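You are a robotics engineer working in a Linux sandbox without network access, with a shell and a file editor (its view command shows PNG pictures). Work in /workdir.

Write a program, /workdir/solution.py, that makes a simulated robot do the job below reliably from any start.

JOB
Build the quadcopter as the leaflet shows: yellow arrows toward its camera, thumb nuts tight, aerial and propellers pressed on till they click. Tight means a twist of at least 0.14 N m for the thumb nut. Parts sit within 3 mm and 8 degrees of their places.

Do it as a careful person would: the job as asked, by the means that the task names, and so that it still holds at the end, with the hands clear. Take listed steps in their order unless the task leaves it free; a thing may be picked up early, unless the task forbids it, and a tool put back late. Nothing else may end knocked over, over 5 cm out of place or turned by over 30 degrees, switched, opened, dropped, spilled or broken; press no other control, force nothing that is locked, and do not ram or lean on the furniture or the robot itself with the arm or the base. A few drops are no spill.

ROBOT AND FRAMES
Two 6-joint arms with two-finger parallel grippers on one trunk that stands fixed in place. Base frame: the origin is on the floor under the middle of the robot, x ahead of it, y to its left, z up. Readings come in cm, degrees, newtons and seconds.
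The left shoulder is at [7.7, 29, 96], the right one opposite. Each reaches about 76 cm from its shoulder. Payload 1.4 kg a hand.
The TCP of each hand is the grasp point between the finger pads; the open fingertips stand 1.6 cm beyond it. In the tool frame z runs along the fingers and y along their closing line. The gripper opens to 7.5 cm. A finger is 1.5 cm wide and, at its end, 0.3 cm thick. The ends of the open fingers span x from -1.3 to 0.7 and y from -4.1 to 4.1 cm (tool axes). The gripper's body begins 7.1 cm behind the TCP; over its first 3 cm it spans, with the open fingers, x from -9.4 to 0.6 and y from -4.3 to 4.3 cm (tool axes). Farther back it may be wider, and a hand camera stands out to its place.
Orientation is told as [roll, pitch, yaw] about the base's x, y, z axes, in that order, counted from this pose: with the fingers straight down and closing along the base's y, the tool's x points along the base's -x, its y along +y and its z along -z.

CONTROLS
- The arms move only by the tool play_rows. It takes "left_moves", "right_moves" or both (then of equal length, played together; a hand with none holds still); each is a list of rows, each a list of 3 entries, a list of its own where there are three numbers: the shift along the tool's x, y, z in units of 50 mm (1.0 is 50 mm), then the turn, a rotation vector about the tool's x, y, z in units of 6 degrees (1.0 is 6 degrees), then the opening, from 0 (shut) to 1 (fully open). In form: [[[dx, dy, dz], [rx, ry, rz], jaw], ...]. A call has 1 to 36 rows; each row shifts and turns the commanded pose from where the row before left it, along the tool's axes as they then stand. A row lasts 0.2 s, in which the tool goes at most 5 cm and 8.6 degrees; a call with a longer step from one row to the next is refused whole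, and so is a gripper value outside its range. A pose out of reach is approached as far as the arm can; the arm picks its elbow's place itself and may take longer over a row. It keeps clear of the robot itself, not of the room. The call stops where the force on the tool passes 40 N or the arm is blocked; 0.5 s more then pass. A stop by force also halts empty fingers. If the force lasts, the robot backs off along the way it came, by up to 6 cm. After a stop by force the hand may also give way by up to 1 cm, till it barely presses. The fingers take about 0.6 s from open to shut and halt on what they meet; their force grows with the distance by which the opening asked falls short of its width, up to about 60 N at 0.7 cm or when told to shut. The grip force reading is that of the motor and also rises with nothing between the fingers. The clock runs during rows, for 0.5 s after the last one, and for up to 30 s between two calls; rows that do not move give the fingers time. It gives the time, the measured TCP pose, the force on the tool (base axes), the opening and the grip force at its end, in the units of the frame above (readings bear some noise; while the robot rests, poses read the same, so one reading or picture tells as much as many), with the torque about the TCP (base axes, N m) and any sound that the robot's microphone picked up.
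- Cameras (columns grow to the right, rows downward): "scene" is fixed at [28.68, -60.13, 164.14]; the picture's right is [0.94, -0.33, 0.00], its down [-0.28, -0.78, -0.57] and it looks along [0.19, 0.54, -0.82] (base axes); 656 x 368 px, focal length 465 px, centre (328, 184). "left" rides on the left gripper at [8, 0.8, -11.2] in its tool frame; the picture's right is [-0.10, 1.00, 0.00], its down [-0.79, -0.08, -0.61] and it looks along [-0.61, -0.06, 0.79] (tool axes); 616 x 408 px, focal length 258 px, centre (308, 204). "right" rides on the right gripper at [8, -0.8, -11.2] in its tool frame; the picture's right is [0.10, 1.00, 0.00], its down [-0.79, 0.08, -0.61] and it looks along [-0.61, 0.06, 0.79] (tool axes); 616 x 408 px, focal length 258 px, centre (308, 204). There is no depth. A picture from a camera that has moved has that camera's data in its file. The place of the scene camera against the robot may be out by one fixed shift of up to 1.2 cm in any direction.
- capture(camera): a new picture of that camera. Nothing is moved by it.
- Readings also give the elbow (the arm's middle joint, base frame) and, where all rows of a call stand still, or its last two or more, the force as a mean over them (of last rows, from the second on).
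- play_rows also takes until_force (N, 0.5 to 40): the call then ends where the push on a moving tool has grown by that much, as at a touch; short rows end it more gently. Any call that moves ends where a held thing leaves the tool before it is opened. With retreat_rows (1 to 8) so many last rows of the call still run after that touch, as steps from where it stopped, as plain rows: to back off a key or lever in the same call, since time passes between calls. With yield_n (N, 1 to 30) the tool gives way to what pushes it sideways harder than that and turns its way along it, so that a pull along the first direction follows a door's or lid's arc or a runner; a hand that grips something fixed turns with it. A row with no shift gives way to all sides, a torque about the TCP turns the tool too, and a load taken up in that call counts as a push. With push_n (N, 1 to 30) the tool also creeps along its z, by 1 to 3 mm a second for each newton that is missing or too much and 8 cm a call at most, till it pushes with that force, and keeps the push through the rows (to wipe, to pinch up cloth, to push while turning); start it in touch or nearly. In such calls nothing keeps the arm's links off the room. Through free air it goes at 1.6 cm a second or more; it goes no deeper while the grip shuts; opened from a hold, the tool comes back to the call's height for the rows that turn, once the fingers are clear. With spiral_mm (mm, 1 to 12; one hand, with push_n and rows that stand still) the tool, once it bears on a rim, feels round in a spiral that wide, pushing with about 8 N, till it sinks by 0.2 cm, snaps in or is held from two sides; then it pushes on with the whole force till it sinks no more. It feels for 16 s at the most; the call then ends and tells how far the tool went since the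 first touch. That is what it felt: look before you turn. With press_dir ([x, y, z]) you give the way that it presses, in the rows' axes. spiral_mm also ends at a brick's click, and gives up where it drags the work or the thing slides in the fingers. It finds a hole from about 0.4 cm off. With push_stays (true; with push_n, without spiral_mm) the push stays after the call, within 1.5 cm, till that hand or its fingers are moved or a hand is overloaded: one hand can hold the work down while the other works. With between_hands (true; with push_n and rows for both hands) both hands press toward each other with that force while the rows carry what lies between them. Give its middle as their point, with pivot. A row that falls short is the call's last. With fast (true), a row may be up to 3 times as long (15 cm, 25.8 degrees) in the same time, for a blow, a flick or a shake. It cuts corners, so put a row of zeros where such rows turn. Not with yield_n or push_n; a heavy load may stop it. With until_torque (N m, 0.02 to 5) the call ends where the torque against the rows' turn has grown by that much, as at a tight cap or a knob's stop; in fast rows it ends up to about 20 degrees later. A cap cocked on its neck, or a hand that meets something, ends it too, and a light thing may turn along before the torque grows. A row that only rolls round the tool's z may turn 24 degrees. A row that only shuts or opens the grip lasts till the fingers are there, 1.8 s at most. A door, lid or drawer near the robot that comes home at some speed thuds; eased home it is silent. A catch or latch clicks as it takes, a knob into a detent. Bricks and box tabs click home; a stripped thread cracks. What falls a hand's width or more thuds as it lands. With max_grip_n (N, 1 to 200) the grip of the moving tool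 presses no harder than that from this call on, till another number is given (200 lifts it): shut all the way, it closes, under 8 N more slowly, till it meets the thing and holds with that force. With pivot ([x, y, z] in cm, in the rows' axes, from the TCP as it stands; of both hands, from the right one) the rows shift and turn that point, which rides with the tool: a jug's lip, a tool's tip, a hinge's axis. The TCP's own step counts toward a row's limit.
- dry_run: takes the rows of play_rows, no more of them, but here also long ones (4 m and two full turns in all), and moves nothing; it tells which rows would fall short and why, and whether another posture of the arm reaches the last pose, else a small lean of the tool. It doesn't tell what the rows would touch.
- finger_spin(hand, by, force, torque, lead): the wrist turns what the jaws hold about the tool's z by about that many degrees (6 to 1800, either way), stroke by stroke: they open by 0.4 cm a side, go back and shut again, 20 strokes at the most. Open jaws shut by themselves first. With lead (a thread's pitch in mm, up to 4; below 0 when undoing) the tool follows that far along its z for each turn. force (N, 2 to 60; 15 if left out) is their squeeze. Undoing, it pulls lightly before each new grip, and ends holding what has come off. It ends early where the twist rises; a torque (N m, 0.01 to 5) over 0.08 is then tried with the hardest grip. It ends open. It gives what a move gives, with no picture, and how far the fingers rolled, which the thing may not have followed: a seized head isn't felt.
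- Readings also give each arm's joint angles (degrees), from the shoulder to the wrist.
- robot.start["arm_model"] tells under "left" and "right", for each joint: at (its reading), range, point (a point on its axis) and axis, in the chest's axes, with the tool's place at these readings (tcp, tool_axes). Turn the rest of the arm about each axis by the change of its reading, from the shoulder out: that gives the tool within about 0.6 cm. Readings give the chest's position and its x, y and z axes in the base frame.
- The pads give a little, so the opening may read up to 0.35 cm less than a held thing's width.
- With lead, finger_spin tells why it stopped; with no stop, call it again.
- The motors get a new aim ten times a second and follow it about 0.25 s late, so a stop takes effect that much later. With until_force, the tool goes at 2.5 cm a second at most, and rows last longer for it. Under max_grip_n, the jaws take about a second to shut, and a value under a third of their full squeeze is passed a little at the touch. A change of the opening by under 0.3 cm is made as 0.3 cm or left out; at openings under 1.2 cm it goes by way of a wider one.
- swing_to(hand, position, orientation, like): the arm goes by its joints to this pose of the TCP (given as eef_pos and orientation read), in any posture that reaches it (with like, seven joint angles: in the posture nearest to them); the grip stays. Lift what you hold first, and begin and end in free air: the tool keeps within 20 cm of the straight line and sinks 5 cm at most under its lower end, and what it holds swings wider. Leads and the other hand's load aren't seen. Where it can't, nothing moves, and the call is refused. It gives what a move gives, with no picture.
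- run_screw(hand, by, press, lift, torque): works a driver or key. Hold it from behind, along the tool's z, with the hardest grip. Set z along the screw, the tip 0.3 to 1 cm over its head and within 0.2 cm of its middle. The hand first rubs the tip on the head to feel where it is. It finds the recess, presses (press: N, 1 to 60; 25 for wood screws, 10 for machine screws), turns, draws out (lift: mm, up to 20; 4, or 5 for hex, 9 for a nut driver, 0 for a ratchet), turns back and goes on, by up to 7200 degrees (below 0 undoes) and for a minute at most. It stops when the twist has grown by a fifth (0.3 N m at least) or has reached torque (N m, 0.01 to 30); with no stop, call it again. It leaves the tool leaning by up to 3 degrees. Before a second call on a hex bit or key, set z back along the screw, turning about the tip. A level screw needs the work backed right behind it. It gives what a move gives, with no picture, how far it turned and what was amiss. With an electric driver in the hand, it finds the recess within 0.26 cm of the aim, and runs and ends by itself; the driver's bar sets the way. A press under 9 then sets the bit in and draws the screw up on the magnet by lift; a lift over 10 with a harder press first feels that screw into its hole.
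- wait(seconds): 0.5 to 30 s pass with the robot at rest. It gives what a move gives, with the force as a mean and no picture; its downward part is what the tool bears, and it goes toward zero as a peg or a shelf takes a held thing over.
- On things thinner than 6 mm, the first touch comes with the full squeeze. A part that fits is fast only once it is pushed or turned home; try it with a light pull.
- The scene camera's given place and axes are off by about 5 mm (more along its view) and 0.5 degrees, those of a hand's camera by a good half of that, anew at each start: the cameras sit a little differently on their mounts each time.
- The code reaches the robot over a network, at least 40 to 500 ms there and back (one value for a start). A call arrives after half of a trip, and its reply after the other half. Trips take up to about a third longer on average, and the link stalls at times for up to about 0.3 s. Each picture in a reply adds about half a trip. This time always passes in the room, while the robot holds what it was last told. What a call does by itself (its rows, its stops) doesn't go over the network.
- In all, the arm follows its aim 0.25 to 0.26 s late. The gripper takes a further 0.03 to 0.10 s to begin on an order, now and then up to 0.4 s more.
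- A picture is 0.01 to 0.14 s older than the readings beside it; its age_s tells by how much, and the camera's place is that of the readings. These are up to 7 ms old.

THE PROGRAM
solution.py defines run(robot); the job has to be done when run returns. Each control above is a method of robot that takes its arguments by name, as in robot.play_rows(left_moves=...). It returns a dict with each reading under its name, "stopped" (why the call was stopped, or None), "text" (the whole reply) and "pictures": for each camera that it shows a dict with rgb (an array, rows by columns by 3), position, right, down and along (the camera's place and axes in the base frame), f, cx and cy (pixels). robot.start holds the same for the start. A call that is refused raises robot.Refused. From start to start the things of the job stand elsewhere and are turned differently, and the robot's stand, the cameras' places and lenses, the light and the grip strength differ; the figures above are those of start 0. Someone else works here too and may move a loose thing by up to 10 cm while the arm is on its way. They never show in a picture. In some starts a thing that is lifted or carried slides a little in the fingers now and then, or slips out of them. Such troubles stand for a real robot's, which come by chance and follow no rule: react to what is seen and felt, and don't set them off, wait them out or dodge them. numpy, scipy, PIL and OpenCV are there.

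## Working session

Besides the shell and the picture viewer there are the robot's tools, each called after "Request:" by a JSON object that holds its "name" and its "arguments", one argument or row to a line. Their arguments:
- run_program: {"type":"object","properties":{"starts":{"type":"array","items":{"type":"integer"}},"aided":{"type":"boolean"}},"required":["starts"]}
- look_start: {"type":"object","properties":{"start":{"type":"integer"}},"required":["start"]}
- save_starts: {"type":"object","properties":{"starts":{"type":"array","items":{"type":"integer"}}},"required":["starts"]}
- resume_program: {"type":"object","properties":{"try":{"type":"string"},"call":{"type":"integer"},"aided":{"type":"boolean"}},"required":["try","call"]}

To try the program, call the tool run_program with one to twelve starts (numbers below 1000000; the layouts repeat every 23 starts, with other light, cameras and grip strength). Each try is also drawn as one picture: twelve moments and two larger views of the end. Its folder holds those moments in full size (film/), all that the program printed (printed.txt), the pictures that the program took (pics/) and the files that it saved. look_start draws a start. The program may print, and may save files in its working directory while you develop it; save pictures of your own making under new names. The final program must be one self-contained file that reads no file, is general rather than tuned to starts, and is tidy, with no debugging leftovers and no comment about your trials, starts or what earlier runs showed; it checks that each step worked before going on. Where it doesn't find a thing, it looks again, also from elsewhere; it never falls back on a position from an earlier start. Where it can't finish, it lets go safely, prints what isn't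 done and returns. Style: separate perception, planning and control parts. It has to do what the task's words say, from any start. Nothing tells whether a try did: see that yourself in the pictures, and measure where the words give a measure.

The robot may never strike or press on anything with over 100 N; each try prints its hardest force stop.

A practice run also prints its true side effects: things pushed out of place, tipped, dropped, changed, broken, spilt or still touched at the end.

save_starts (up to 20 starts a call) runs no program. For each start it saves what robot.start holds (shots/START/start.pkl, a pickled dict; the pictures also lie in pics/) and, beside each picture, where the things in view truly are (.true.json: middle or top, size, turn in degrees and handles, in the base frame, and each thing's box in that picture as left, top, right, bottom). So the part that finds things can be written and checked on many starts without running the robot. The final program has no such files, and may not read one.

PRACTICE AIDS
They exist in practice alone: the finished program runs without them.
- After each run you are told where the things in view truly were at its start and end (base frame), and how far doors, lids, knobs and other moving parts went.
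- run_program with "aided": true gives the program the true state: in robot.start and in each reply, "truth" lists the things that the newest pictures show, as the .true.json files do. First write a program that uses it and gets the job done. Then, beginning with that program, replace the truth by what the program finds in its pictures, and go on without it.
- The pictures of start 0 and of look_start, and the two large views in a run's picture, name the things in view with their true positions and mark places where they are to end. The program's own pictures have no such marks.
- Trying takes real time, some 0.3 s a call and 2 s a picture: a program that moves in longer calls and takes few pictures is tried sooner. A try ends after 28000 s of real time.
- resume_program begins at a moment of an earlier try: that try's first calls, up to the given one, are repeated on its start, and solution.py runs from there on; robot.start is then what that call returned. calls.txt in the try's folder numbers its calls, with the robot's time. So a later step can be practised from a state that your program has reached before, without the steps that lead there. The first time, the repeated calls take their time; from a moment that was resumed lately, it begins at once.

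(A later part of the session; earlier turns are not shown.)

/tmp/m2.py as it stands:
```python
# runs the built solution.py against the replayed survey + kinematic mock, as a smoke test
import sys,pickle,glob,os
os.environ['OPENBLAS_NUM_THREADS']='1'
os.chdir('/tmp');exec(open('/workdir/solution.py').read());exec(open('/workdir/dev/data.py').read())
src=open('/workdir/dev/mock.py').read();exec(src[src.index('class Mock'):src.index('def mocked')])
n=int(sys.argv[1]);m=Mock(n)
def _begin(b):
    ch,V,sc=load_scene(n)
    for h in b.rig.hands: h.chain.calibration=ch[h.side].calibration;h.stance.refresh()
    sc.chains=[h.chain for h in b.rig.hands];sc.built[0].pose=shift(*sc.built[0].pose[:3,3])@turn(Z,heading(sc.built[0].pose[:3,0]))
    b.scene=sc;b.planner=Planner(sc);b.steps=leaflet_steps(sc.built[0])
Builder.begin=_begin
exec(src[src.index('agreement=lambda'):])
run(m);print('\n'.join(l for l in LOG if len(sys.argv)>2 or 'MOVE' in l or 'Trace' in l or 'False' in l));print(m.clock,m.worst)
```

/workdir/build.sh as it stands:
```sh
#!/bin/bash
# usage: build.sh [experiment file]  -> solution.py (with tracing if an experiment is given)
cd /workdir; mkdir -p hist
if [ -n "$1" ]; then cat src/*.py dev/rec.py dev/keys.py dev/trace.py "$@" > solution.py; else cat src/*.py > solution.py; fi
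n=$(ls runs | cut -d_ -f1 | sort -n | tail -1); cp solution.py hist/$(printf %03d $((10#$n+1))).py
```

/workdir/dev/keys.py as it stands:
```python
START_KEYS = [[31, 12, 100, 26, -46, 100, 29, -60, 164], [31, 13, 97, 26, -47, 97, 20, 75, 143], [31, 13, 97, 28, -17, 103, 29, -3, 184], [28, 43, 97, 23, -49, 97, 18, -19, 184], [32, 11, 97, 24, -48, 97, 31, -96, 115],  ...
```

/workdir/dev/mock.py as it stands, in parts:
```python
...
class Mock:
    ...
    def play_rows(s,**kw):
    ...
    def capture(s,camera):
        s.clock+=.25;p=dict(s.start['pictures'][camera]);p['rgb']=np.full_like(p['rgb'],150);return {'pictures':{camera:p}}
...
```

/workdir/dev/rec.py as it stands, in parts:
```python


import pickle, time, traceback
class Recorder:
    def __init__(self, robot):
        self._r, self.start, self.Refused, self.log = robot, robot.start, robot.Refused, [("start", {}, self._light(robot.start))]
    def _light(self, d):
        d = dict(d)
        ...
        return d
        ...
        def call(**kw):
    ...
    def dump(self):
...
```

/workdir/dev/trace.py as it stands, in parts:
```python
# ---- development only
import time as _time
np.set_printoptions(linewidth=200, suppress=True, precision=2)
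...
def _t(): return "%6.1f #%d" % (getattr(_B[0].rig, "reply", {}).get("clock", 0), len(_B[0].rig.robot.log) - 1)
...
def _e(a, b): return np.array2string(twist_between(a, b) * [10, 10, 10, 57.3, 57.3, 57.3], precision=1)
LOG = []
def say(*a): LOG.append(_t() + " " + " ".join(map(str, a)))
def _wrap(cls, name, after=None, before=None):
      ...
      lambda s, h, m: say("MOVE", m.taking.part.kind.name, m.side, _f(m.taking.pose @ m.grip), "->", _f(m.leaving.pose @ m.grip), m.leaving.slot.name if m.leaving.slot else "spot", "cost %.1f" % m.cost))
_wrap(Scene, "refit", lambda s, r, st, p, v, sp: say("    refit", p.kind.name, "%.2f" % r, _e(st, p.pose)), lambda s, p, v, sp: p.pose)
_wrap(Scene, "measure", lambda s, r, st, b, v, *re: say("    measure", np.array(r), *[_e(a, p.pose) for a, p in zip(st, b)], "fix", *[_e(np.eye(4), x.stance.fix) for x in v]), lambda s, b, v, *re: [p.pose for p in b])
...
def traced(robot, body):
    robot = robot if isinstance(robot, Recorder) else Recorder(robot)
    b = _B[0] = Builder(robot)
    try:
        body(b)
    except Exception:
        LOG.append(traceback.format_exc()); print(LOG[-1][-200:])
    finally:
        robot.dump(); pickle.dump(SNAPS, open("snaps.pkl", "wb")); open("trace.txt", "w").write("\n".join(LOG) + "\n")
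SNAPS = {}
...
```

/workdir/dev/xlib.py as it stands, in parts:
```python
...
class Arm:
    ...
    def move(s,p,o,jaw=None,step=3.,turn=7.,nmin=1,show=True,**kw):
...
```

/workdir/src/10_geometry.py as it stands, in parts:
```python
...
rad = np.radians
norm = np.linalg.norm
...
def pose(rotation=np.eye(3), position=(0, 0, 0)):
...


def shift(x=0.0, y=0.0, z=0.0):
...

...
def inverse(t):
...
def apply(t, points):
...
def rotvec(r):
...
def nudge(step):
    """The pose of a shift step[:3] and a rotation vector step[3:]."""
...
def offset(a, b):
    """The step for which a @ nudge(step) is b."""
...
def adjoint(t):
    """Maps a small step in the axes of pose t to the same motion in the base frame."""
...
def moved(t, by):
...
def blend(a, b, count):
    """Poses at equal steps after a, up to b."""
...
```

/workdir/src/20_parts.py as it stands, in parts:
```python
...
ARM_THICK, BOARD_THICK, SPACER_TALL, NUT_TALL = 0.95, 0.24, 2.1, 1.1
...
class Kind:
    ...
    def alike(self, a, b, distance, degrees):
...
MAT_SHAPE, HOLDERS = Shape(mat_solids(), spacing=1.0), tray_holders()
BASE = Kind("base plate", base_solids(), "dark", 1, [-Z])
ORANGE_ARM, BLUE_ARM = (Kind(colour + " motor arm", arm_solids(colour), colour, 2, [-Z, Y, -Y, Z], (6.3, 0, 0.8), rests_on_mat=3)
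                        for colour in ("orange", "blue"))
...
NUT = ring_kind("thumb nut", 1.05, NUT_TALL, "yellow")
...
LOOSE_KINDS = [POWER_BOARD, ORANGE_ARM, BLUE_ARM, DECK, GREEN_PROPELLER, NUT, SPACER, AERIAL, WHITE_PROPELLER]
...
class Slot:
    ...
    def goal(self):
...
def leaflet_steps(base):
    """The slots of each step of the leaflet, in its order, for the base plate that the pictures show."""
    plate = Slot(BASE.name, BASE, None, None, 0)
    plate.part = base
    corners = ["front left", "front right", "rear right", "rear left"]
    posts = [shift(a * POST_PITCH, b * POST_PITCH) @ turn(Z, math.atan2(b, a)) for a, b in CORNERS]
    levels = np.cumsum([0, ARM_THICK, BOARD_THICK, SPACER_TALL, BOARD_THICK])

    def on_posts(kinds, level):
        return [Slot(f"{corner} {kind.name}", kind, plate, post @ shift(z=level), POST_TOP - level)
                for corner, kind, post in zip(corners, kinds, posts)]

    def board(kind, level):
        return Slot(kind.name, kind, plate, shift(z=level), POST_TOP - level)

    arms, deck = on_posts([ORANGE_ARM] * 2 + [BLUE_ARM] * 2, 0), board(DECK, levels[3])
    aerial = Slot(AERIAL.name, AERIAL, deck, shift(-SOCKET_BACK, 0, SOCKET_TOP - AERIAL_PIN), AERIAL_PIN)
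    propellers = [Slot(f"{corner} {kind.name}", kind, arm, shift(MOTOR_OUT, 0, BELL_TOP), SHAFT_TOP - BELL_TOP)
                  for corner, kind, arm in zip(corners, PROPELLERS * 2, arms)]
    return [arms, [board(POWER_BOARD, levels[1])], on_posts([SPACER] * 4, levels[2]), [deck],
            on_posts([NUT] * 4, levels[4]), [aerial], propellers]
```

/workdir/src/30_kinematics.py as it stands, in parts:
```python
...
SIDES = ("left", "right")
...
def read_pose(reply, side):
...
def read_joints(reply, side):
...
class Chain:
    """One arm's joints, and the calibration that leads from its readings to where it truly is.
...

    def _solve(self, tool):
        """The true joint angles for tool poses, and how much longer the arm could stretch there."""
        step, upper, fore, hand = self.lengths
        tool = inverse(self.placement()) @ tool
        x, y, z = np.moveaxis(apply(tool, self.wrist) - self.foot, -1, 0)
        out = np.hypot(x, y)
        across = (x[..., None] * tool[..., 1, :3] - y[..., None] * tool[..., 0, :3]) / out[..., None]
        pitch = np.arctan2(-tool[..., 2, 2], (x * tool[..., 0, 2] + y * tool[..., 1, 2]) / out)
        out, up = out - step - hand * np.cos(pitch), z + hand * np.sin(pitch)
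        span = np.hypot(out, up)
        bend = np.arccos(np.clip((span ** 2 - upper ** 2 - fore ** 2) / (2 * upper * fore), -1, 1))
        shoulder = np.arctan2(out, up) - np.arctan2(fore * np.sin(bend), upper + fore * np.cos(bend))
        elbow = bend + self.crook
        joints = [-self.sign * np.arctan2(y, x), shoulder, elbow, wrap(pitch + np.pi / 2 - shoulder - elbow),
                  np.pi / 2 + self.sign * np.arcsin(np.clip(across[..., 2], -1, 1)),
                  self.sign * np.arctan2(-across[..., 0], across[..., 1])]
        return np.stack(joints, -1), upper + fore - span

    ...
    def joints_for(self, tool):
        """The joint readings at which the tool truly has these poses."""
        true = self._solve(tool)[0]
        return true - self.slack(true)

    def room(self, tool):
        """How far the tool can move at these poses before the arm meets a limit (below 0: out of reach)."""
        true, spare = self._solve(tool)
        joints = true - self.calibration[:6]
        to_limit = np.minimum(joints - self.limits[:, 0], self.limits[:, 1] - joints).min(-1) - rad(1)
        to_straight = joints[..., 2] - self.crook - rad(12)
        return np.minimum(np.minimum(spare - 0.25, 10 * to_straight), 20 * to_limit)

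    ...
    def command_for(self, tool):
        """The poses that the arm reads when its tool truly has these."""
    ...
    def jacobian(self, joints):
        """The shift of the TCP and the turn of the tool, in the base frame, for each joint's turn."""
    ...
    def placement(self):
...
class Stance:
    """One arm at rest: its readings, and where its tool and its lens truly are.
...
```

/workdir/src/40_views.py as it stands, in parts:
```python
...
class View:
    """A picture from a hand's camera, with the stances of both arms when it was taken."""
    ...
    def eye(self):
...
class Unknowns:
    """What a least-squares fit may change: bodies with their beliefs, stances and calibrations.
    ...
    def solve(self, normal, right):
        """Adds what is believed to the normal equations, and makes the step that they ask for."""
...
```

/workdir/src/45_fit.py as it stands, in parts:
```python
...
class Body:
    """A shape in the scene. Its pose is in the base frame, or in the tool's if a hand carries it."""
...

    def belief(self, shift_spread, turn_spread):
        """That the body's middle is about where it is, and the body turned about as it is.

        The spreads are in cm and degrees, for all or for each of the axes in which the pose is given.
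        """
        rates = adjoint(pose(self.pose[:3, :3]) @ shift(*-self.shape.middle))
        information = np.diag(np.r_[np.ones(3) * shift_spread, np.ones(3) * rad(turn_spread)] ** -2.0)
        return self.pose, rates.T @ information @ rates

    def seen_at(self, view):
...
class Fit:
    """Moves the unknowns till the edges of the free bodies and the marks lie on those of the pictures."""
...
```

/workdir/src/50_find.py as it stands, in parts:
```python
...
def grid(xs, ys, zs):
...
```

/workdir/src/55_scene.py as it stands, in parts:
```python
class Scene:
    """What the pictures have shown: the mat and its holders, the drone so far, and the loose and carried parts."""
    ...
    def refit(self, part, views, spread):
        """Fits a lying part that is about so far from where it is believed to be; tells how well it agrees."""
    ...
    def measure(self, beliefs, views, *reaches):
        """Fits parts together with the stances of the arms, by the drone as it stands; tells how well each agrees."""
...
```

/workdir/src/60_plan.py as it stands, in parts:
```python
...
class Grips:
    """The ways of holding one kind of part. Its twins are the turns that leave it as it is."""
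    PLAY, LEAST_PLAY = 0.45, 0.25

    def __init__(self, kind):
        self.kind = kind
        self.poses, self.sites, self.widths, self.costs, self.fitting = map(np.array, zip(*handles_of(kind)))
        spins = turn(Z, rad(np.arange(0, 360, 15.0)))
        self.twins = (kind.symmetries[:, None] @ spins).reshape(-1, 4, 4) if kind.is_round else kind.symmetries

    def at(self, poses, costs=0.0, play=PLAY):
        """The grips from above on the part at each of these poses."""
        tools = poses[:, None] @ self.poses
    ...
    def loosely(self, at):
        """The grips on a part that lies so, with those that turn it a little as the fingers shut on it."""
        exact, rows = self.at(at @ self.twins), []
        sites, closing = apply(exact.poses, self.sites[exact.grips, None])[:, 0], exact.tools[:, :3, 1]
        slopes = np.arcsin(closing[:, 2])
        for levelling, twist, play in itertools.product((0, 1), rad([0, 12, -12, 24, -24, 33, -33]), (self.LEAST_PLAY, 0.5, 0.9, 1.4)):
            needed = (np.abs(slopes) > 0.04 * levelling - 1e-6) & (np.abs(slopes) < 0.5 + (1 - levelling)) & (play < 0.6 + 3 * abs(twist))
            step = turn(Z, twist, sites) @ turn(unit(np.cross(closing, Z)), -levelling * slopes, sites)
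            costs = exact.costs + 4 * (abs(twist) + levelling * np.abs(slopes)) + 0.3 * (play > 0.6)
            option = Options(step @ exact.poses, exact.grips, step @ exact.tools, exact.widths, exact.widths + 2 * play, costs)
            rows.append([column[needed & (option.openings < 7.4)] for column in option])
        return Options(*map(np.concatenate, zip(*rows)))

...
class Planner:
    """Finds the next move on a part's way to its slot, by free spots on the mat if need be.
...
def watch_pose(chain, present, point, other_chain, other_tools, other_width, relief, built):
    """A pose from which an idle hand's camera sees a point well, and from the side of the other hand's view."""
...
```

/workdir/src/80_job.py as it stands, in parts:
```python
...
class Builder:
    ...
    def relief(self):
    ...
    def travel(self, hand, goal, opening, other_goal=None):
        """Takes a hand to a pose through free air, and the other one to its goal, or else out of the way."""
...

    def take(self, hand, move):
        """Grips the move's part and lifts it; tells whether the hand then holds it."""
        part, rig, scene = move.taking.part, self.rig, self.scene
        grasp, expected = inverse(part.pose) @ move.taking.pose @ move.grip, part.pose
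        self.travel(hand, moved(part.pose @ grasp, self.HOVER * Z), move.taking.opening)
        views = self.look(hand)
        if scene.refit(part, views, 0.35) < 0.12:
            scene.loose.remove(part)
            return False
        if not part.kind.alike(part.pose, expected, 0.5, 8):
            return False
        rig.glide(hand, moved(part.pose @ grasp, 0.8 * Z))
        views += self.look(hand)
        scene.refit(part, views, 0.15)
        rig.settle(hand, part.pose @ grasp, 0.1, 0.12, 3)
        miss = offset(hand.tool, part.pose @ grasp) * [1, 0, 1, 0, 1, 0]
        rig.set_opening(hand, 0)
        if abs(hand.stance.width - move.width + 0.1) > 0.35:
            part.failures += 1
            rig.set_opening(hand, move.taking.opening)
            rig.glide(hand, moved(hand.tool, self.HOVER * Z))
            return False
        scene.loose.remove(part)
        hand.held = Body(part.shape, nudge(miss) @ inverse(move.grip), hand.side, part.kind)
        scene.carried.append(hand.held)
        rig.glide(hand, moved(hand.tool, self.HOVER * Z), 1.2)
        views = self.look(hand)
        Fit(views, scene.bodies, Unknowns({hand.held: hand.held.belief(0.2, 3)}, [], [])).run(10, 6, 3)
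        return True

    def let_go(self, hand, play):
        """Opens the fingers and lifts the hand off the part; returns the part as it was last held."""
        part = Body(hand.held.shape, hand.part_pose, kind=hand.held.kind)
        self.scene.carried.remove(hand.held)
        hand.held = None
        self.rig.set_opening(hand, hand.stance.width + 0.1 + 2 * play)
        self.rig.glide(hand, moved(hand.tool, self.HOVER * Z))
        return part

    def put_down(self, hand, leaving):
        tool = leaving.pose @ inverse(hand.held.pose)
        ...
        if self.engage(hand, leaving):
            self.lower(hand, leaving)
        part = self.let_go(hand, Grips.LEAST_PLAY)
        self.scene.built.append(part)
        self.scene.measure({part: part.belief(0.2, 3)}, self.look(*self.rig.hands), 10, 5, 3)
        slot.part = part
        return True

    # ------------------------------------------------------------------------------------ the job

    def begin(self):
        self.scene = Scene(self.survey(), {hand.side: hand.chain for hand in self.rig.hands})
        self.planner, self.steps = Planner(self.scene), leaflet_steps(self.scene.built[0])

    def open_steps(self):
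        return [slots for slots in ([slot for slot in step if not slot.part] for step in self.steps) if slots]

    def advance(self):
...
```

```bash
cd /workdir; python3 - <<'E'
s=open('src/30_kinematics.py').read()
s=s.replace('''    def _solve(self, tool):
        """The true joint angles for tool poses, and how much longer the arm could stretch there."""
        step, upper, fore, hand = self.lengths
        tool = inverse(self.placement()) @ tool
''','''    def solve(self, tool):
        """The joint angles that forward takes to these poses, and how much longer the arm could stretch there."""
        step, upper, fore, hand = self.lengths
''')
s=s.replace("true = self._solve(tool)[0]","true = self.solve(inverse(self.placement()) @ tool)[0]")
s=s.replace("true, spare = self._solve(tool)","true, spare = self.solve(inverse(self.placement()) @ tool)")
open('src/30_kinematics.py','w').write(s)

s=open('src/45_fit.py').read()
s=s.replace('''    def belief(self, shift_spread, turn_spread):
        """That the body's middle is about where it is, and the body turned about as it is.

        The spreads are in cm and degrees, for all or for each of the axes in which the pose is given.
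        """
        rates = adjoint(pose(self.pose[:3, :3]) @ shift(*-self.shape.middle))
        information = np.diag(np.r_[np.ones(3) * shift_spread, np.ones(3) * rad(turn_spread)] ** -2.0)
        return self.pose, rates.T @ information @ rates
''','''    def belief(self, shift_spread, turn_spread, mean=None):
        """That the body is about at this pose, or where it is: at its middle, or at the TCP if it is carried.

        The spreads are in cm and degrees, for all or for each of the axes in which the pose is given.
        """
        mean = self.pose if mean is None else mean
        rates = adjoint(mean if self.carrier else moved(mean, -apply(mean, self.shape.middle)))
        information = np.diag(np.r_[np.ones(3) * shift_spread, np.ones(3) * rad(turn_spread)] ** -2.0)
        return mean, rates.T @ information @ rates
''')
open('src/45_fit.py','w').write(s)

s=open('src/60_plan.py').read()
s=s.replace('''        for levelling, twist, play in itertools.product((0, 1), rad([0, 12, -12, 24, -24, 33, -33]), (self.LEAST_PLAY, 0.5, 0.9, 1.4)):
            needed = (np.abs(slopes) > 0.04 * levelling - 1e-6) & (np.abs(slopes) < 0.5 + (1 - levelling)) & (play < 0.6 + 3 * abs(twist))''',
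'''        for levelling, twist, play in itertools.product((0, 1), rad([0, 12, -12, 24, -24, 33, -33]), self.PLAY_COSTS):
            needed = (np.abs(slopes) > 0.04 * levelling - 1e-6) & (np.abs(slopes) < 0.5 + (1 - levelling)) & (play < 1 + 3 * abs(twist))''')
s=s.replace("+ 0.3 * (play > 0.6)","+ self.PLAY_COSTS[play]")
s=s.replace('''    PLAY, LEAST_PLAY = 0.45, 0.25
''','''    PLAY, LEAST_PLAY = 0.45, 0.25
    PLAY_COSTS = {LEAST_PLAY: 2.0, 0.5: 0.6, 0.85: 0.0, 1.4: 0.0}
''')
open('src/60_plan.py','w').write(s)

s=open('src/20_parts.py').read()
s=s.replace("levels = np.cumsum([0, ARM_THICK,","levels = np.cumsum([0.1, ARM_THICK,").replace("+ [BLUE_ARM] * 2, 0), board","+ [BLUE_ARM] * 2, levels[0]), board")
open('src/20_parts.py','w').write(s)
E
cat > src/70_control.py <<'E'


# ==================================================================================== control: arms

FULL_OPENING = 7.5


def twist_between(a, b):
    """The shift and the rotation vector from pose a to pose b, in the base frame."""
    return np.r_[b[:3, 3] - a[:3, 3], rotvec(b[:3, :3] @ a[:3, :3].T)]


def twisted(at, twist):
    return pose(Rotation.from_rotvec(twist[3:]).as_matrix() @ at[:3, :3], at[:3, 3] + twist[:3])


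class Hand:
    """One arm: its newest readings, what it was last told, and the part that it holds.

    Each joint stays behind its command by its friction, in the sense of its last turn, and by its sag.
    """
    FRICTION = rad([0.06, 0.42, 0.1, 0.1, 0.12, 0.09])
    STIFFNESS = np.array([8000, 8000, 8000, 1000, 1000, 1000])  # N cm for each radian

    def __init__(self, start, side):
        self.side, self.chain, self.opening, self.stance = side, Chain(start, side), FULL_OPENING, None
        self.take(start)
        self.command, self.sag = self.stance.read, np.zeros(6)
        self.held = self.grip = None

    @property
    def tool(self):
        return self.stance.tool

    @property
    def part_pose(self):
        return self.tool @ self.held.pose

    def take(self, reply):
        side, fix = self.side, self.stance.fix if self.stance else np.eye(4)
        self.stance = Stance(self.chain, read_pose(reply, side), read_joints(reply, side), reply[side + "_width"], fix)
        self.force, self.moment = np.array(reply[side + "_ft_force"]), np.array(reply[side + "_moment"])

    def hold_belief(self, spread):
        """That the held part lies flat and midway between the pads, and may have slid so far along them."""
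        slid = self.held.pose @ self.grip
        mean = nudge(offset(np.eye(4), slid) * [1, 0, 1, 0, 1, 0]) @ inverse(self.grip)
        return self.held.belief((spread, 0.05, spread), (1.2, 15 * spread, 1.2), mean)

    def commands_for(self, route):
        """The poses to tell the arm so that its tool truly follows the route."""
        return self.chain.command_for(route @ inverse(self.stance.fix))

    def led(self, route, loads=0.0):
        """The commands for a route that make up for sag and friction, and for what the tool is to exert.

        A load is a force and a torque about the TCP, in N and N cm.
        """
        commands, out = self.commands_for(route), []
        expected, sense = self.chain.solve(self.stance.read)[0], np.zeros(6)
        for command, joints, load in zip(commands, self.chain.solve(commands)[0], np.broadcast_to(loads, (len(route), 6))):
            sense = np.clip(sense + (joints - expected) / (0.2 * self.FRICTION), -1, 1)
            rates, expected = self.chain.jacobian(joints), joints
            out.append(twisted(command, rates @ (self.sag + sense * self.FRICTION + load @ rates / self.STIFFNESS)))
        return out

    def learn(self, before, commands):
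        """Takes in how far the joints have come to rest from where a free move should have left them."""
        expected = self.chain.solve(before)[0]
        for joints in self.chain.solve(np.array(commands))[0] - self.sag:
            expected = np.clip(expected, joints - self.FRICTION, joints + self.FRICTION)
        self.sag += 0.75 * np.clip(expected - self.chain.solve(self.stance.read)[0], -rad(1.5), rad(1.5))


class Rig:
    """Sends rows to both hands, takes pictures and keeps the readings."""
    ROWS = 36

    def __init__(self, robot):
        self.robot, self.sounds = robot, ""
        self.hands = [Hand(robot.start, side) for side in SIDES]

    def other(self, hand):
        return self.hands[hand is self.hands[0]]

    def play(self, moves, free=False, **options):
        """Plays lists of (commanded pose, opening) for one hand or both; tells why it was stopped, if it was."""
        before = {hand: hand.stance.read for hand in moves}
        rows = {hand.side: self._rows(hand, steps) for hand, steps in moves.items()}
        count = max(map(len, rows.values()))
        for own in rows.values():
            own += [[[0, 0, 0], [0, 0, 0], own[-1][2]]] * (count - len(own))
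        size = math.ceil(count / math.ceil(count / self.ROWS))
        for first in range(0, count, size):
            self.reply = self.robot.play_rows(**{side + "_moves": own[first:first + size] for side, own in rows.items()}, **options)
            for hand in self.hands:
                hand.take(self.reply)
            if self.reply["stopped"]:
                for hand in moves:
                    hand.command = hand.stance.read
                return self.reply["stopped"]
        for hand, steps in moves.items() if free else []:
            hand.learn(before[hand], [command for command, _ in steps])
        return None

    @staticmethod
    def _rows(hand, steps):
        rows = []
        for target, opening in steps:
            way = offset(hand.command, target)
            for command in blend(hand.command, target, max(1, math.ceil(max(norm(way[:3]) / 4.9, norm(way[3:]) / rad(8.5))))):
                step = offset(hand.command, command)
                rows.append([(step[:3] / 5).tolist(), (step[3:] / rad(6)).tolist(), float(min(opening / FULL_OPENING, 1))])
                hand.command, hand.opening = command, opening
        return rows

    def follow(self, routes):
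        """Moves hands along routes through free air; each ends with its opening."""
        moves = {}
        for hand, (route, opening) in routes.items():
            hand.stance.fix = np.eye(4)
            commands = hand.commands_for(route)
            moves[hand] = [(command, hand.opening if k < 2 else opening) for k, command in enumerate([*commands, commands[-1]])]
        return self.play(moves, free=True)

    def trace(self, hand, route, loads=0.0, free=False, **options):
        """Leads a hand along a short route, a pose a row."""
        return self.play({hand: [(command, hand.opening) for command in hand.led(np.array(route), loads)]}, free, **options)

    def glide(self, hand, target, speed=0.8, free=True):
        """Moves a hand straight to a near target, by up to so many cm a row and easing out."""
        way = twist_between(hand.tool, target)
        count = math.ceil(max(norm(way[:3]), 12 * norm(way[3:])) / speed + 1.2)
        shares = 1 - (1 - np.arange(1, count + 1) / count) ** 1.6
        return self.trace(hand, [twisted(hand.tool, share * way) for share in shares], free=free)

    def settle(self, hand, target, level=0.06, height=0.12, tries=4):
        """Glides to a target till the readings put the TCP that near to it; tells whether they do."""
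        for attempt in range(tries + 1):
            miss = twist_between(hand.tool, target)
            if norm(miss[:2]) < level and abs(miss[2]) < height and norm(miss[3:]) < rad(0.6):
                return True
            if attempt == tries or self.glide(hand, target):
                return False

    def press(self, hand, poses, forces, at=(0, 0, 0), **options):
        """Takes the held part through these poses while this point of it presses down with these forces."""
        tools = np.array(poses) @ inverse(hand.held.pose)
        lever = apply(poses[-1], at) - tools[-1, :3, 3]
        return self.trace(hand, tools, np.reshape(forces, (-1, 1)) * np.r_[-Z, np.cross(lever, -Z)], **options)

    def set_opening(self, hand, opening, **options):
        self.play({hand: [(hand.command, opening)]}, **options)

    def look(self, *hands):
        stances = {hand.side: hand.stance for hand in self.hands}
        return [View(self.robot.capture(camera=hand.side)["pictures"][hand.side], hand.side, stances) for hand in hands]
E
python3 - <<'E'
s=open('/workdir/src/80_job.py').read()
a=s.index('    def take(self');b=s.index('    # ------------------------------------------------------------------------------------ the job')
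s=s[:a]+'''    def take(self, hand, move):
        """Grips the move's part and lifts it; tells whether the hand then holds it."""
        part, rig, scene = move.taking.part, self.rig, self.scene
        grasp, expected = inverse(part.pose) @ move.taking.pose @ move.grip, part.pose
        self.travel(hand, moved(part.pose @ grasp, self.HOVER * Z), move.taking.opening)
        views = self.look(hand)
        if scene.refit(part, views, 0.35) < 0.12:
            scene.loose.remove(part)
            return False
        if not part.kind.alike(part.pose, expected, 0.5, 8):
            return False
        rig.glide(hand, moved(part.pose @ grasp, 1.6 * Z))
        views += self.look(hand)
        scene.refit(part, views, 0.15)
        rig.settle(hand, moved(part.pose @ grasp, 1.4 * Z), 0.25 * (move.taking.opening - move.width), 0.5, 2)
        rig.glide(hand, moved(part.pose @ grasp, 0.1 * Z), 0.5)
        rig.settle(hand, part.pose @ grasp, 0.12, 0.13, 3)
        miss = offset(hand.tool, part.pose @ grasp) * [1, 0, 1, 0, 1, 0]
        rig.set_opening(hand, 0)
        if abs(hand.stance.width - move.width + 0.1) > 0.35:
            part.failures += 1
            rig.set_opening(hand, move.taking.opening)
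            rig.glide(hand, moved(hand.tool, self.HOVER * Z))
            return False
        scene.loose.remove(part)
        hand.held, hand.grip = Body(part.shape, nudge(miss) @ inverse(move.grip), hand.side, part.kind), move.grip
        scene.carried.append(hand.held)
        rig.glide(hand, moved(hand.tool, self.HOVER * Z), 1.2)
        Fit(self.look(hand), scene.bodies, Unknowns({hand.held: hand.hold_belief(0.2)}, [], [])).run(10, 6, 3)
        return True

    def let_go(self, hand, play):
        """Opens the fingers and lifts the hand off the part; returns the part as it was last held."""
        part = Body(hand.held.shape, hand.part_pose, kind=hand.held.kind)
        self.scene.carried.remove(hand.held)
        hand.held = None
        self.rig.trace(hand, [hand.tool])
        self.rig.set_opening(hand, hand.stance.width + 0.1 + 2 * play)
        self.rig.glide(hand, moved(hand.tool, self.HOVER * Z))
        return part

    def put_down(self, hand, leaving):
        tool = leaving.pose @ inverse(hand.held.pose)
        self.travel(hand, moved(tool, self.HOVER * Z), 0)
        self.rig.glide(hand, moved(tool, 0.5 * Z))
        self.rig.settle(hand, moved(tool, 0.05 * Z), 0.25, 0.12, 2)
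        part = self.let_go(hand, Grips.PLAY)
        part.pose = leaving.rest
        self.scene.loose.append(part)
        if self.scene.refit(part, self.look(hand), 0.4) < 0.12:
            self.scene.loose.remove(part)

    def align(self, hand, spread):
        """Measures with both cameras how the held part lies in the hand and stands to the drone."""
        views = self.look(*self.rig.hands)
        return self.scene.measure({hand.held: hand.hold_belief(spread)}, views, round(3 + 30 * spread), 5, 3)[0]

    def bring(self, hand, leaving):
        """Takes the held part to just over its slot, with the other hand's camera looking on."""
        slot, other = leaving.slot, self.rig.other(hand)
        tools = moved(leaving.pose @ inverse(hand.held.pose), np.array([slot.entry + 1.2, 0, slot.entry + 5])[:, None] * Z)
        point = apply(leaving.pose, slot.entry * Z)
        watch = watch_pose(other.chain, other.tool, point, hand.chain, tools, hand.stance.width, self.relief(), self.scene.built)
        self.travel(hand, moved(tools[0], 1.0 * Z), 0, watch)
        self.rig.glide(hand, tools[0])

    def engage(self, hand, leaving):
        """Lowers the held part on to its post or into its socket; tells whether it has gone in."""
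        rig, mouth = self.rig, moved(leaving.pose, leaving.slot.entry * Z)

        def sunk():
            return mouth[2, 3] - hand.part_pose[2, 3] > min(0.35, leaving.slot.entry / 3)

        self.align(hand, 0.25)
        for attempt in range(3):
            rig.glide(hand, moved(mouth, 0.4 * Z) @ inverse(hand.held.pose))
            self.align(hand, 0.1)
            rig.settle(hand, moved(mouth, 0.25 * Z) @ inverse(hand.held.pose), 0.07, 0.15, 2)
            rig.press(hand, moved(mouth, np.array([0.1, 0, 0, 0, 0])[:, None] * Z), [0, 0, 1, 2, 3])
            turns = np.linspace(0, 6 * np.pi, 28)[1:]
            spiral = 0.35 * (turns / turns[-1])[:, None] * np.c_[np.cos(turns), np.sin(turns), 0 * turns]
            for part in np.split(spiral, 3):
                if not sunk():
                    rig.press(hand, moved(mouth, part), 3)
            if sunk():
                return True
            rig.trace(hand, [hand.tool])
            rig.glide(hand, moved(hand.tool, 0.6 * Z), free=False)
        return False

    def lower(self, hand, leaving):
        """Slides the part down to its seat; tells whether it has come there."""
        for force in (2, 3, 4, 5):
            height = hand.part_pose[2, 3] - leaving.pose[2, 3]
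            heights = np.r_[np.arange(height, 0.8, -0.5), np.arange(min(height, 0.8), 0, -0.25), 0, 0]
            self.rig.press(hand, moved(leaving.pose, heights[:, None] * Z), np.r_[np.full(len(heights) - 1, force - 2), force])
            if hand.part_pose[2, 3] - leaving.pose[2, 3] < 0.2:
                return True
        return False

    def fit(self, hand, leaving):
        slot = leaving.slot
        self.bring(hand, leaving)
        if self.engage(hand, leaving):
            self.lower(hand, leaving)
        part = self.let_go(hand, Grips.LEAST_PLAY)
        self.scene.built.append(part)
        self.scene.measure({part: part.belief(0.2, 3)}, self.look(*self.rig.hands), 10, 5, 3)
        slot.part = part
        return True

'''+s[b:]
open('/workdir/src/80_job.py','w').write(s)

s=open('/workdir/dev/trace.py').read()
s=s.replace('''_wrap(Scene, "refit", lambda s, r, st, p, v, sp: say("    refit", p.kind.name, "%.2f" % r, _e(st, p.pose))''','''_wrap(Rig, "press", lambda s, r, st, h, P, f, *a, **k: say("      press", len(P), np.ravel(f)[-1], "part", _e(P[-1], h.part_pose), "F", h.force, r or ""))
_wrap(Scene, "refit", lambda s, r, st, p, v, sp: (sp != 0.3 or r < 0.25) and say("    refit", p.kind.name, "%.2f" % r, _e(st, p.pose))''')
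s=s.replace("def say(*a): LOG.append(_t() + \" \" + \" \".join(map(str, a)))","def say(*a): LOG.append(re.sub(r'(?<=\\S) +', ' ', _t() + ' ' + ' '.join(map(str, a))))").replace("import time as _time","import time as _time, re, types")
s=s.replace('''robot.dump(); pickle''','''robot.dump(); pickle.dump(POINTS, open("points.pkl", "wb")); pickle''')
s+='''POINTS = {}
def checkpoint(b):
    sc, log = b.scene, b.rig.robot.log
    pack = lambda B: [(x.kind.name, x.pose, x.carrier) for x in B]
    POINTS[len(log) - 1] = dict(start=log[0][2], reply={k: v for k, v in b.rig.reply.items() if k != "pictures"}, mat=sc.mat.pose, holders=[x.pose for x in sc.holders],
        built=pack(sc.built), loose=pack(sc.loose), carried=pack(sc.carried), colours=sc.mat_colours,
        hands=[(h.chain.calibration.copy(), h.command, h.sag.copy(), h.opening, h.stance.fix, h.grip) for h in b.rig.hands],
        slots=[sc.built.index(s.part) if s.part else None for step in b.steps for s in step])
def restore(b, P):
    kinds = {k.name: k for k in LOOSE_KINDS + [BASE]}
    unpack = lambda B: [Body(kinds[n].shape, p, c, kinds[n]) for n, p, c in B]
    sc = b.scene = Scene.__new__(Scene)
    sc.mat, sc.holders = Body(MAT_SHAPE, P["mat"]), [Body(s, p) for (s, _), p in zip(HOLDERS, P["holders"])]
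    sc.built, sc.loose, sc.carried, sc.mat_colours = unpack(P["built"]), unpack(P["loose"]), unpack(P["carried"]), P["colours"]
    sc.bare, sc.chains = grid(np.arange(-16, 17.0), np.arange(-41, 42.0), [0]).reshape(-1, 3), [h.chain for h in b.rig.hands]
    b.rig.reply = P["reply"]
    for h, (h.chain.calibration, h.command, h.sag, h.opening, h.stance.fix, h.grip) in ((h, v) for hh, v in zip(b.rig.hands, P["hands"]) for h in [hh]):
        h.take(P["reply"]); h.held = next((x for x in sc.carried if x.carrier == h.side), None)
    b.planner, b.steps = Planner(sc), leaflet_steps(sc.built[0])
    for s, k in zip([s for step in b.steps for s in step], P["slots"]): s.part = None if k is None else sc.built[k]
def resumed(robot, body):
    import base64
    P = pickle.loads(base64.b64decode(POINT))
    robot = Recorder(robot); robot.start = P["start"]; robot.log[0] = ("start", {}, P["start"])
    traced(robot, lambda b: (restore(b, P), body(b)))
_wrap(Builder, "advance", lambda s, r, st: checkpoint(s))
'''
s=s.replace('''    for h, (h.chain.calibration, h.command, h.sag, h.opening, h.stance.fix, h.grip) in ((h, v) for hh, v in zip(b.rig.hands, P["hands"]) for h in [hh]):
''','''    for h, v in zip(b.rig.hands, P["hands"]):
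        h.chain.calibration, h.command, h.sag, h.opening, h.stance.fix, h.grip = v
''')
open('/workdir/dev/trace.py','w').write(s)
E
cat > dev/x_arms.py <<'E'
def run(robot):
    def body(b):
        b.begin()
        for _ in range(22):
            if b.open_steps()[0][0].kind is NUT: break
            if not b.advance(): say("no move"); break
            if any(s.part and norm(s.part.pose[:3, 3] - s.goal[:3, 3]) > 0.7 for st in b.steps for s in st): say("bad fit"); break
    traced(robot, body)
E
./build.sh dev/x_arms.py; python3 /tmp/m2.py 2 | cut -c1-150; python3 /tmp/m2.py 3 v | sed -n 20,60p | cut -c1-150
```

```text
 line 2034, in take
  File "<string>", line 2196, in call
  File "<string>", line 1308, in refit
  File "<string>", line 2197, in call
  File "<string>", line 2233, in _snap
KeyError: 140360083986608

   0.0 #0 MOVE blue motor arm left (40.0,33.6,77.3) L51 b-77 -> (60.2,-7.5,77.3) L50 b-44 rear left blue motor arm cost 3.0
Traceback (most recent call last):
  File "<string>", line 2219, in traced
  File "<string>", line 2267, in body
  File "<string>", line 2196, in call
  File "<string>", line 2155, in advance
  File "<string>", line 4, in _mock_take
  File "<string>", line 2196, in call
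  File "<string>", line 2034, in take
  File "<string>", line 2196, in call
  File "<string>", line 1308, in refit
  File "<string>", line 2197, in call
  File "<string>", line 2233, in _snap
KeyError: 140360083986608

4.55 []
  File "<string>", line 2197, in call
  File "<string>", line 2233, in _snap
KeyError: 140456913688752

3.95 []
```

```bash
cd /workdir && ls -la . src dev hist runs && wc -l src/* && cat build.sh
```

```text
.:
total 168
drwxr-xr-x  9 agent agent   4096 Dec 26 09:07 .
drwxr-xr-x 22 root  root    4096 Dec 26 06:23 ..
-rwxr-xr-x  1 agent agent    357 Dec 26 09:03 build.sh
drwxr-xr-x  2 agent agent   4096 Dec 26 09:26 dev
drwxr-xr-x  2 agent agent   4096 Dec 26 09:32 hist
drwxr-xr-x  2 agent agent   4096 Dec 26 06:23 pics
drwxr-xr-x 47 agent agent   4096 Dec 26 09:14 runs
drwxr-xr-x 25 agent agent   4096 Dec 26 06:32 shots
-rw-r--r--  1 agent agent 123460 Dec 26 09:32 solution.py
drwxr-xr-x  2 agent agent   4096 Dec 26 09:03 src
drwxr-xr-x  3 agent agent   4096 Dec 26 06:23 start0

dev:
total 100
drwxr-xr-x 2 agent agent  4096 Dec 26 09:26 .
drwxr-xr-x 9 agent agent  4096 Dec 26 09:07 ..
-rw-r--r-- 1 agent agent   127 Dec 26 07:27 all.py
-rw-r--r-- 1 agent agent  6614 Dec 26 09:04 data.py
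-rw-r--r-- 1 agent agent   278 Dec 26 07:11 env.py
-rw-r--r-- 1 agent agent   957 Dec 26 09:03 keys.py
-rw-r--r-- 1 agent agent  1451 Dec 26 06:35 kin.py
-rw-r--r-- 1 agent agent  2190 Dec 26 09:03 mock.py
-rw-r--r-- 1 agent agent   943 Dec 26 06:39 mont.py
-rw-r--r-- 1 agent agent  3229 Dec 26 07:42 params.pkl
-rw-r--r-- 1 agent agent   805 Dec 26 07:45 rec.py
-rw-r--r-- 1 agent agent  1021 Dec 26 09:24 servo.py
-rw-r--r-- 1 agent agent  4487 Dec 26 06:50 sfm.py
-rw-r--r-- 1 agent agent 12043 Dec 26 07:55 shapes.py
-rw-r--r-- 1 agent agent  1582 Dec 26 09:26 show.py
-rw-r--r-- 1 agent agent  6160 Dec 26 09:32 trace.py
-rw-r--r-- 1 agent agent  4025 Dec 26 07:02 x1.py
-rw-r--r-- 1 agent agent   343 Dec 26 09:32 x_arms.py
-rw-r--r-- 1 agent agent   665 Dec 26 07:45 x_survey.py
-rw-r--r-- 1 agent agent  2404 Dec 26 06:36 xlib.py

hist:
total 364
drwxr-xr-x 2 agent agent   4096 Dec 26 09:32 .
drwxr-xr-x 9 agent agent   4096 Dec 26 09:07 ..
-rw-r--r-- 1 agent agent 118416 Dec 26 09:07 010.py
-rw-r--r-- 1 agent agent 118418 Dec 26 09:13 011.py
-rw-r--r-- 1 agent agent 123460 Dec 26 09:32 012.py

runs:
total 188
drwxr-xr-x 47 agent agent 4096 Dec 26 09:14 .
drwxr-xr-x  9 agent agent 4096 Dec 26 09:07 ..
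drwxr-xr-x  4 agent agent 4096 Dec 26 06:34 003_start0
drwxr-xr-x  4 agent agent 4096 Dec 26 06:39 004_start0
drwxr-xr-x  4 agent agent 4096 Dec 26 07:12 005_start0
drwxr-xr-x  4 agent agent 4096 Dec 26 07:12 005_start3
drwxr-xr-x  4 agent agent 4096 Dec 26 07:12 005_start9
drwxr-xr-x  4 agent agent 4096 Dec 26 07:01 006_start0
drwxr-xr-x  4 agent agent 4096 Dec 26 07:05 007_start0
drwxr-xr-x  4 agent agent 4096 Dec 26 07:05 007_start1
drwxr-xr-x  4 agent agent 4096 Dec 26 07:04 007_start2
drwxr-xr-x  4 agent agent 4096 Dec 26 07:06 007_start3
drwxr-xr-x  4 agent agent 4096 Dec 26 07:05 007_start4
drwxr-xr-x  4 agent agent 4096 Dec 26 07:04 007_start5
drwxr-xr-x  4 agent agent 4096 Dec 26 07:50 008_start0
drwxr-xr-x  4 agent agent 4096 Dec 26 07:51 008_start1
drwxr-xr-x  4 agent agent 4096 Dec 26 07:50 008_start10
drwxr-xr-x  4 agent agent 4096 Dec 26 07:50 008_start11
drwxr-xr-x  4 agent agent 4096 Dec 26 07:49 008_start2
drwxr-xr-x  4 agent agent 4096 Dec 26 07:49 008_start3
drwxr-xr-x  4 agent agent 4096 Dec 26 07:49 008_start4
drwxr-xr-x  4 agent agent 4096 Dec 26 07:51 008_start5
drwxr-xr-x  4 agent agent 4096 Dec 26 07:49 008_start6
drwxr-xr-x  4 agent agent 4096 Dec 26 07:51 008_start7
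drwxr-xr-x  4 agent agent 4096 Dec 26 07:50 008_start8
drwxr-xr-x  4 agent agent 4096 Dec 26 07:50 008_start9
drwxr-xr-x  4 agent agent 4096 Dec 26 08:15 009_start12
drwxr-xr-x  4 agent agent 4096 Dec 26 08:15 009_start13
drwxr-xr-x  4 agent agent 4096 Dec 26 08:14 009_start14
drwxr-xr-x  4 agent agent 4096 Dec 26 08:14 009_start15
drwxr-xr-x  4 agent agent 4096 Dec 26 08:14 009_start16
drwxr-xr-x  4 agent agent 4096 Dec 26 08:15 009_start17
drwxr-xr-x  4 agent agent 4096 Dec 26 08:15 009_start18
drwxr-xr-x  4 agent agent 4096 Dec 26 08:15 009_start19
drwxr-xr-x  4 agent agent 4096 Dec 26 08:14 009_start20
drwxr-xr-x  4 agent agent 4096 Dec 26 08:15 009_start21
drwxr-xr-x  4 agent agent 4096 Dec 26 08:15 009_start22
drwxr-xr-x  4 agent agent 4096 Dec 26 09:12 010_start0
drwxr-xr-x  4 agent agent 4096 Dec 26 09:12 010_start1
drwxr-xr-x  4 agent agent 4096 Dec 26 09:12 010_start2
drwxr-xr-x  4 agent agent 4096 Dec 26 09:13 010_start3
drwxr-xr-x  4 agent agent 4096 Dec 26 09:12 010_start4
drwxr-xr-x  4 agent agent 4096 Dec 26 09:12 010_start5
drwxr-xr-x  4 agent agent 4096 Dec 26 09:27 011_start0
drwxr-xr-x  4 agent agent 4096 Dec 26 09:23 011_start1
drwxr-xr-x  4 agent agent 4096 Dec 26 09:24 011_start2
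drwxr-xr-x  4 agent agent 4096 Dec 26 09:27 011_start4

src:
total 136
drwxr-xr-x 2 agent agent  4096 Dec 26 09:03 .
drwxr-xr-x 9 agent agent  4096 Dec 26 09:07 ..
-rw-r--r-- 1 agent agent  8815 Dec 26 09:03 10_geometry.py
-rw-r--r-- 1 agent agent 11762 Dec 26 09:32 20_parts.py
-rw-r--r-- 1 agent agent  7875 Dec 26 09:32 30_kinematics.py
-rw-r--r-- 1 agent agent 10057 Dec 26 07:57 40_views.py
-rw-r--r-- 1 agent agent  9422 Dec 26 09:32 45_fit.py
-rw-r--r-- 1 agent agent 15912 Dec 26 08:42 50_find.py
-rw-r--r-- 1 agent agent  4072 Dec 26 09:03 55_scene.py
-rw-r--r-- 1 agent agent 30539 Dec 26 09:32 60_plan.py
-rw-r--r-- 1 agent agent  7640 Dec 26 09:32 70_control.py
-rw-r--r-- 1 agent agent  9101 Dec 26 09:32 80_job.py
   216 src/10_geometry.py
   217 src/20_parts.py
   162 src/30_kinematics.py
   195 src/40_views.py
   171 src/45_fit.py
   278 src/50_find.py
    76 src/55_scene.py
   496 src/60_plan.py
   157 src/70_control.py
   189 src/80_job.py
  2157 total
#!/bin/bash
# usage: build.sh [experiment file]  -> solution.py (with tracing if an experiment is given)
cd /workdir; mkdir -p hist
if [ -n "$1" ]; then cat src/*.py dev/rec.py dev/keys.py dev/trace.py "$@" > solution.py; else cat src/*.py > solution.py; fi
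n=$(ls runs | cut -d_ -f1 | sort -n | tail -1); cp solution.py hist/$(printf %03d $((10#$n+1))).py
```

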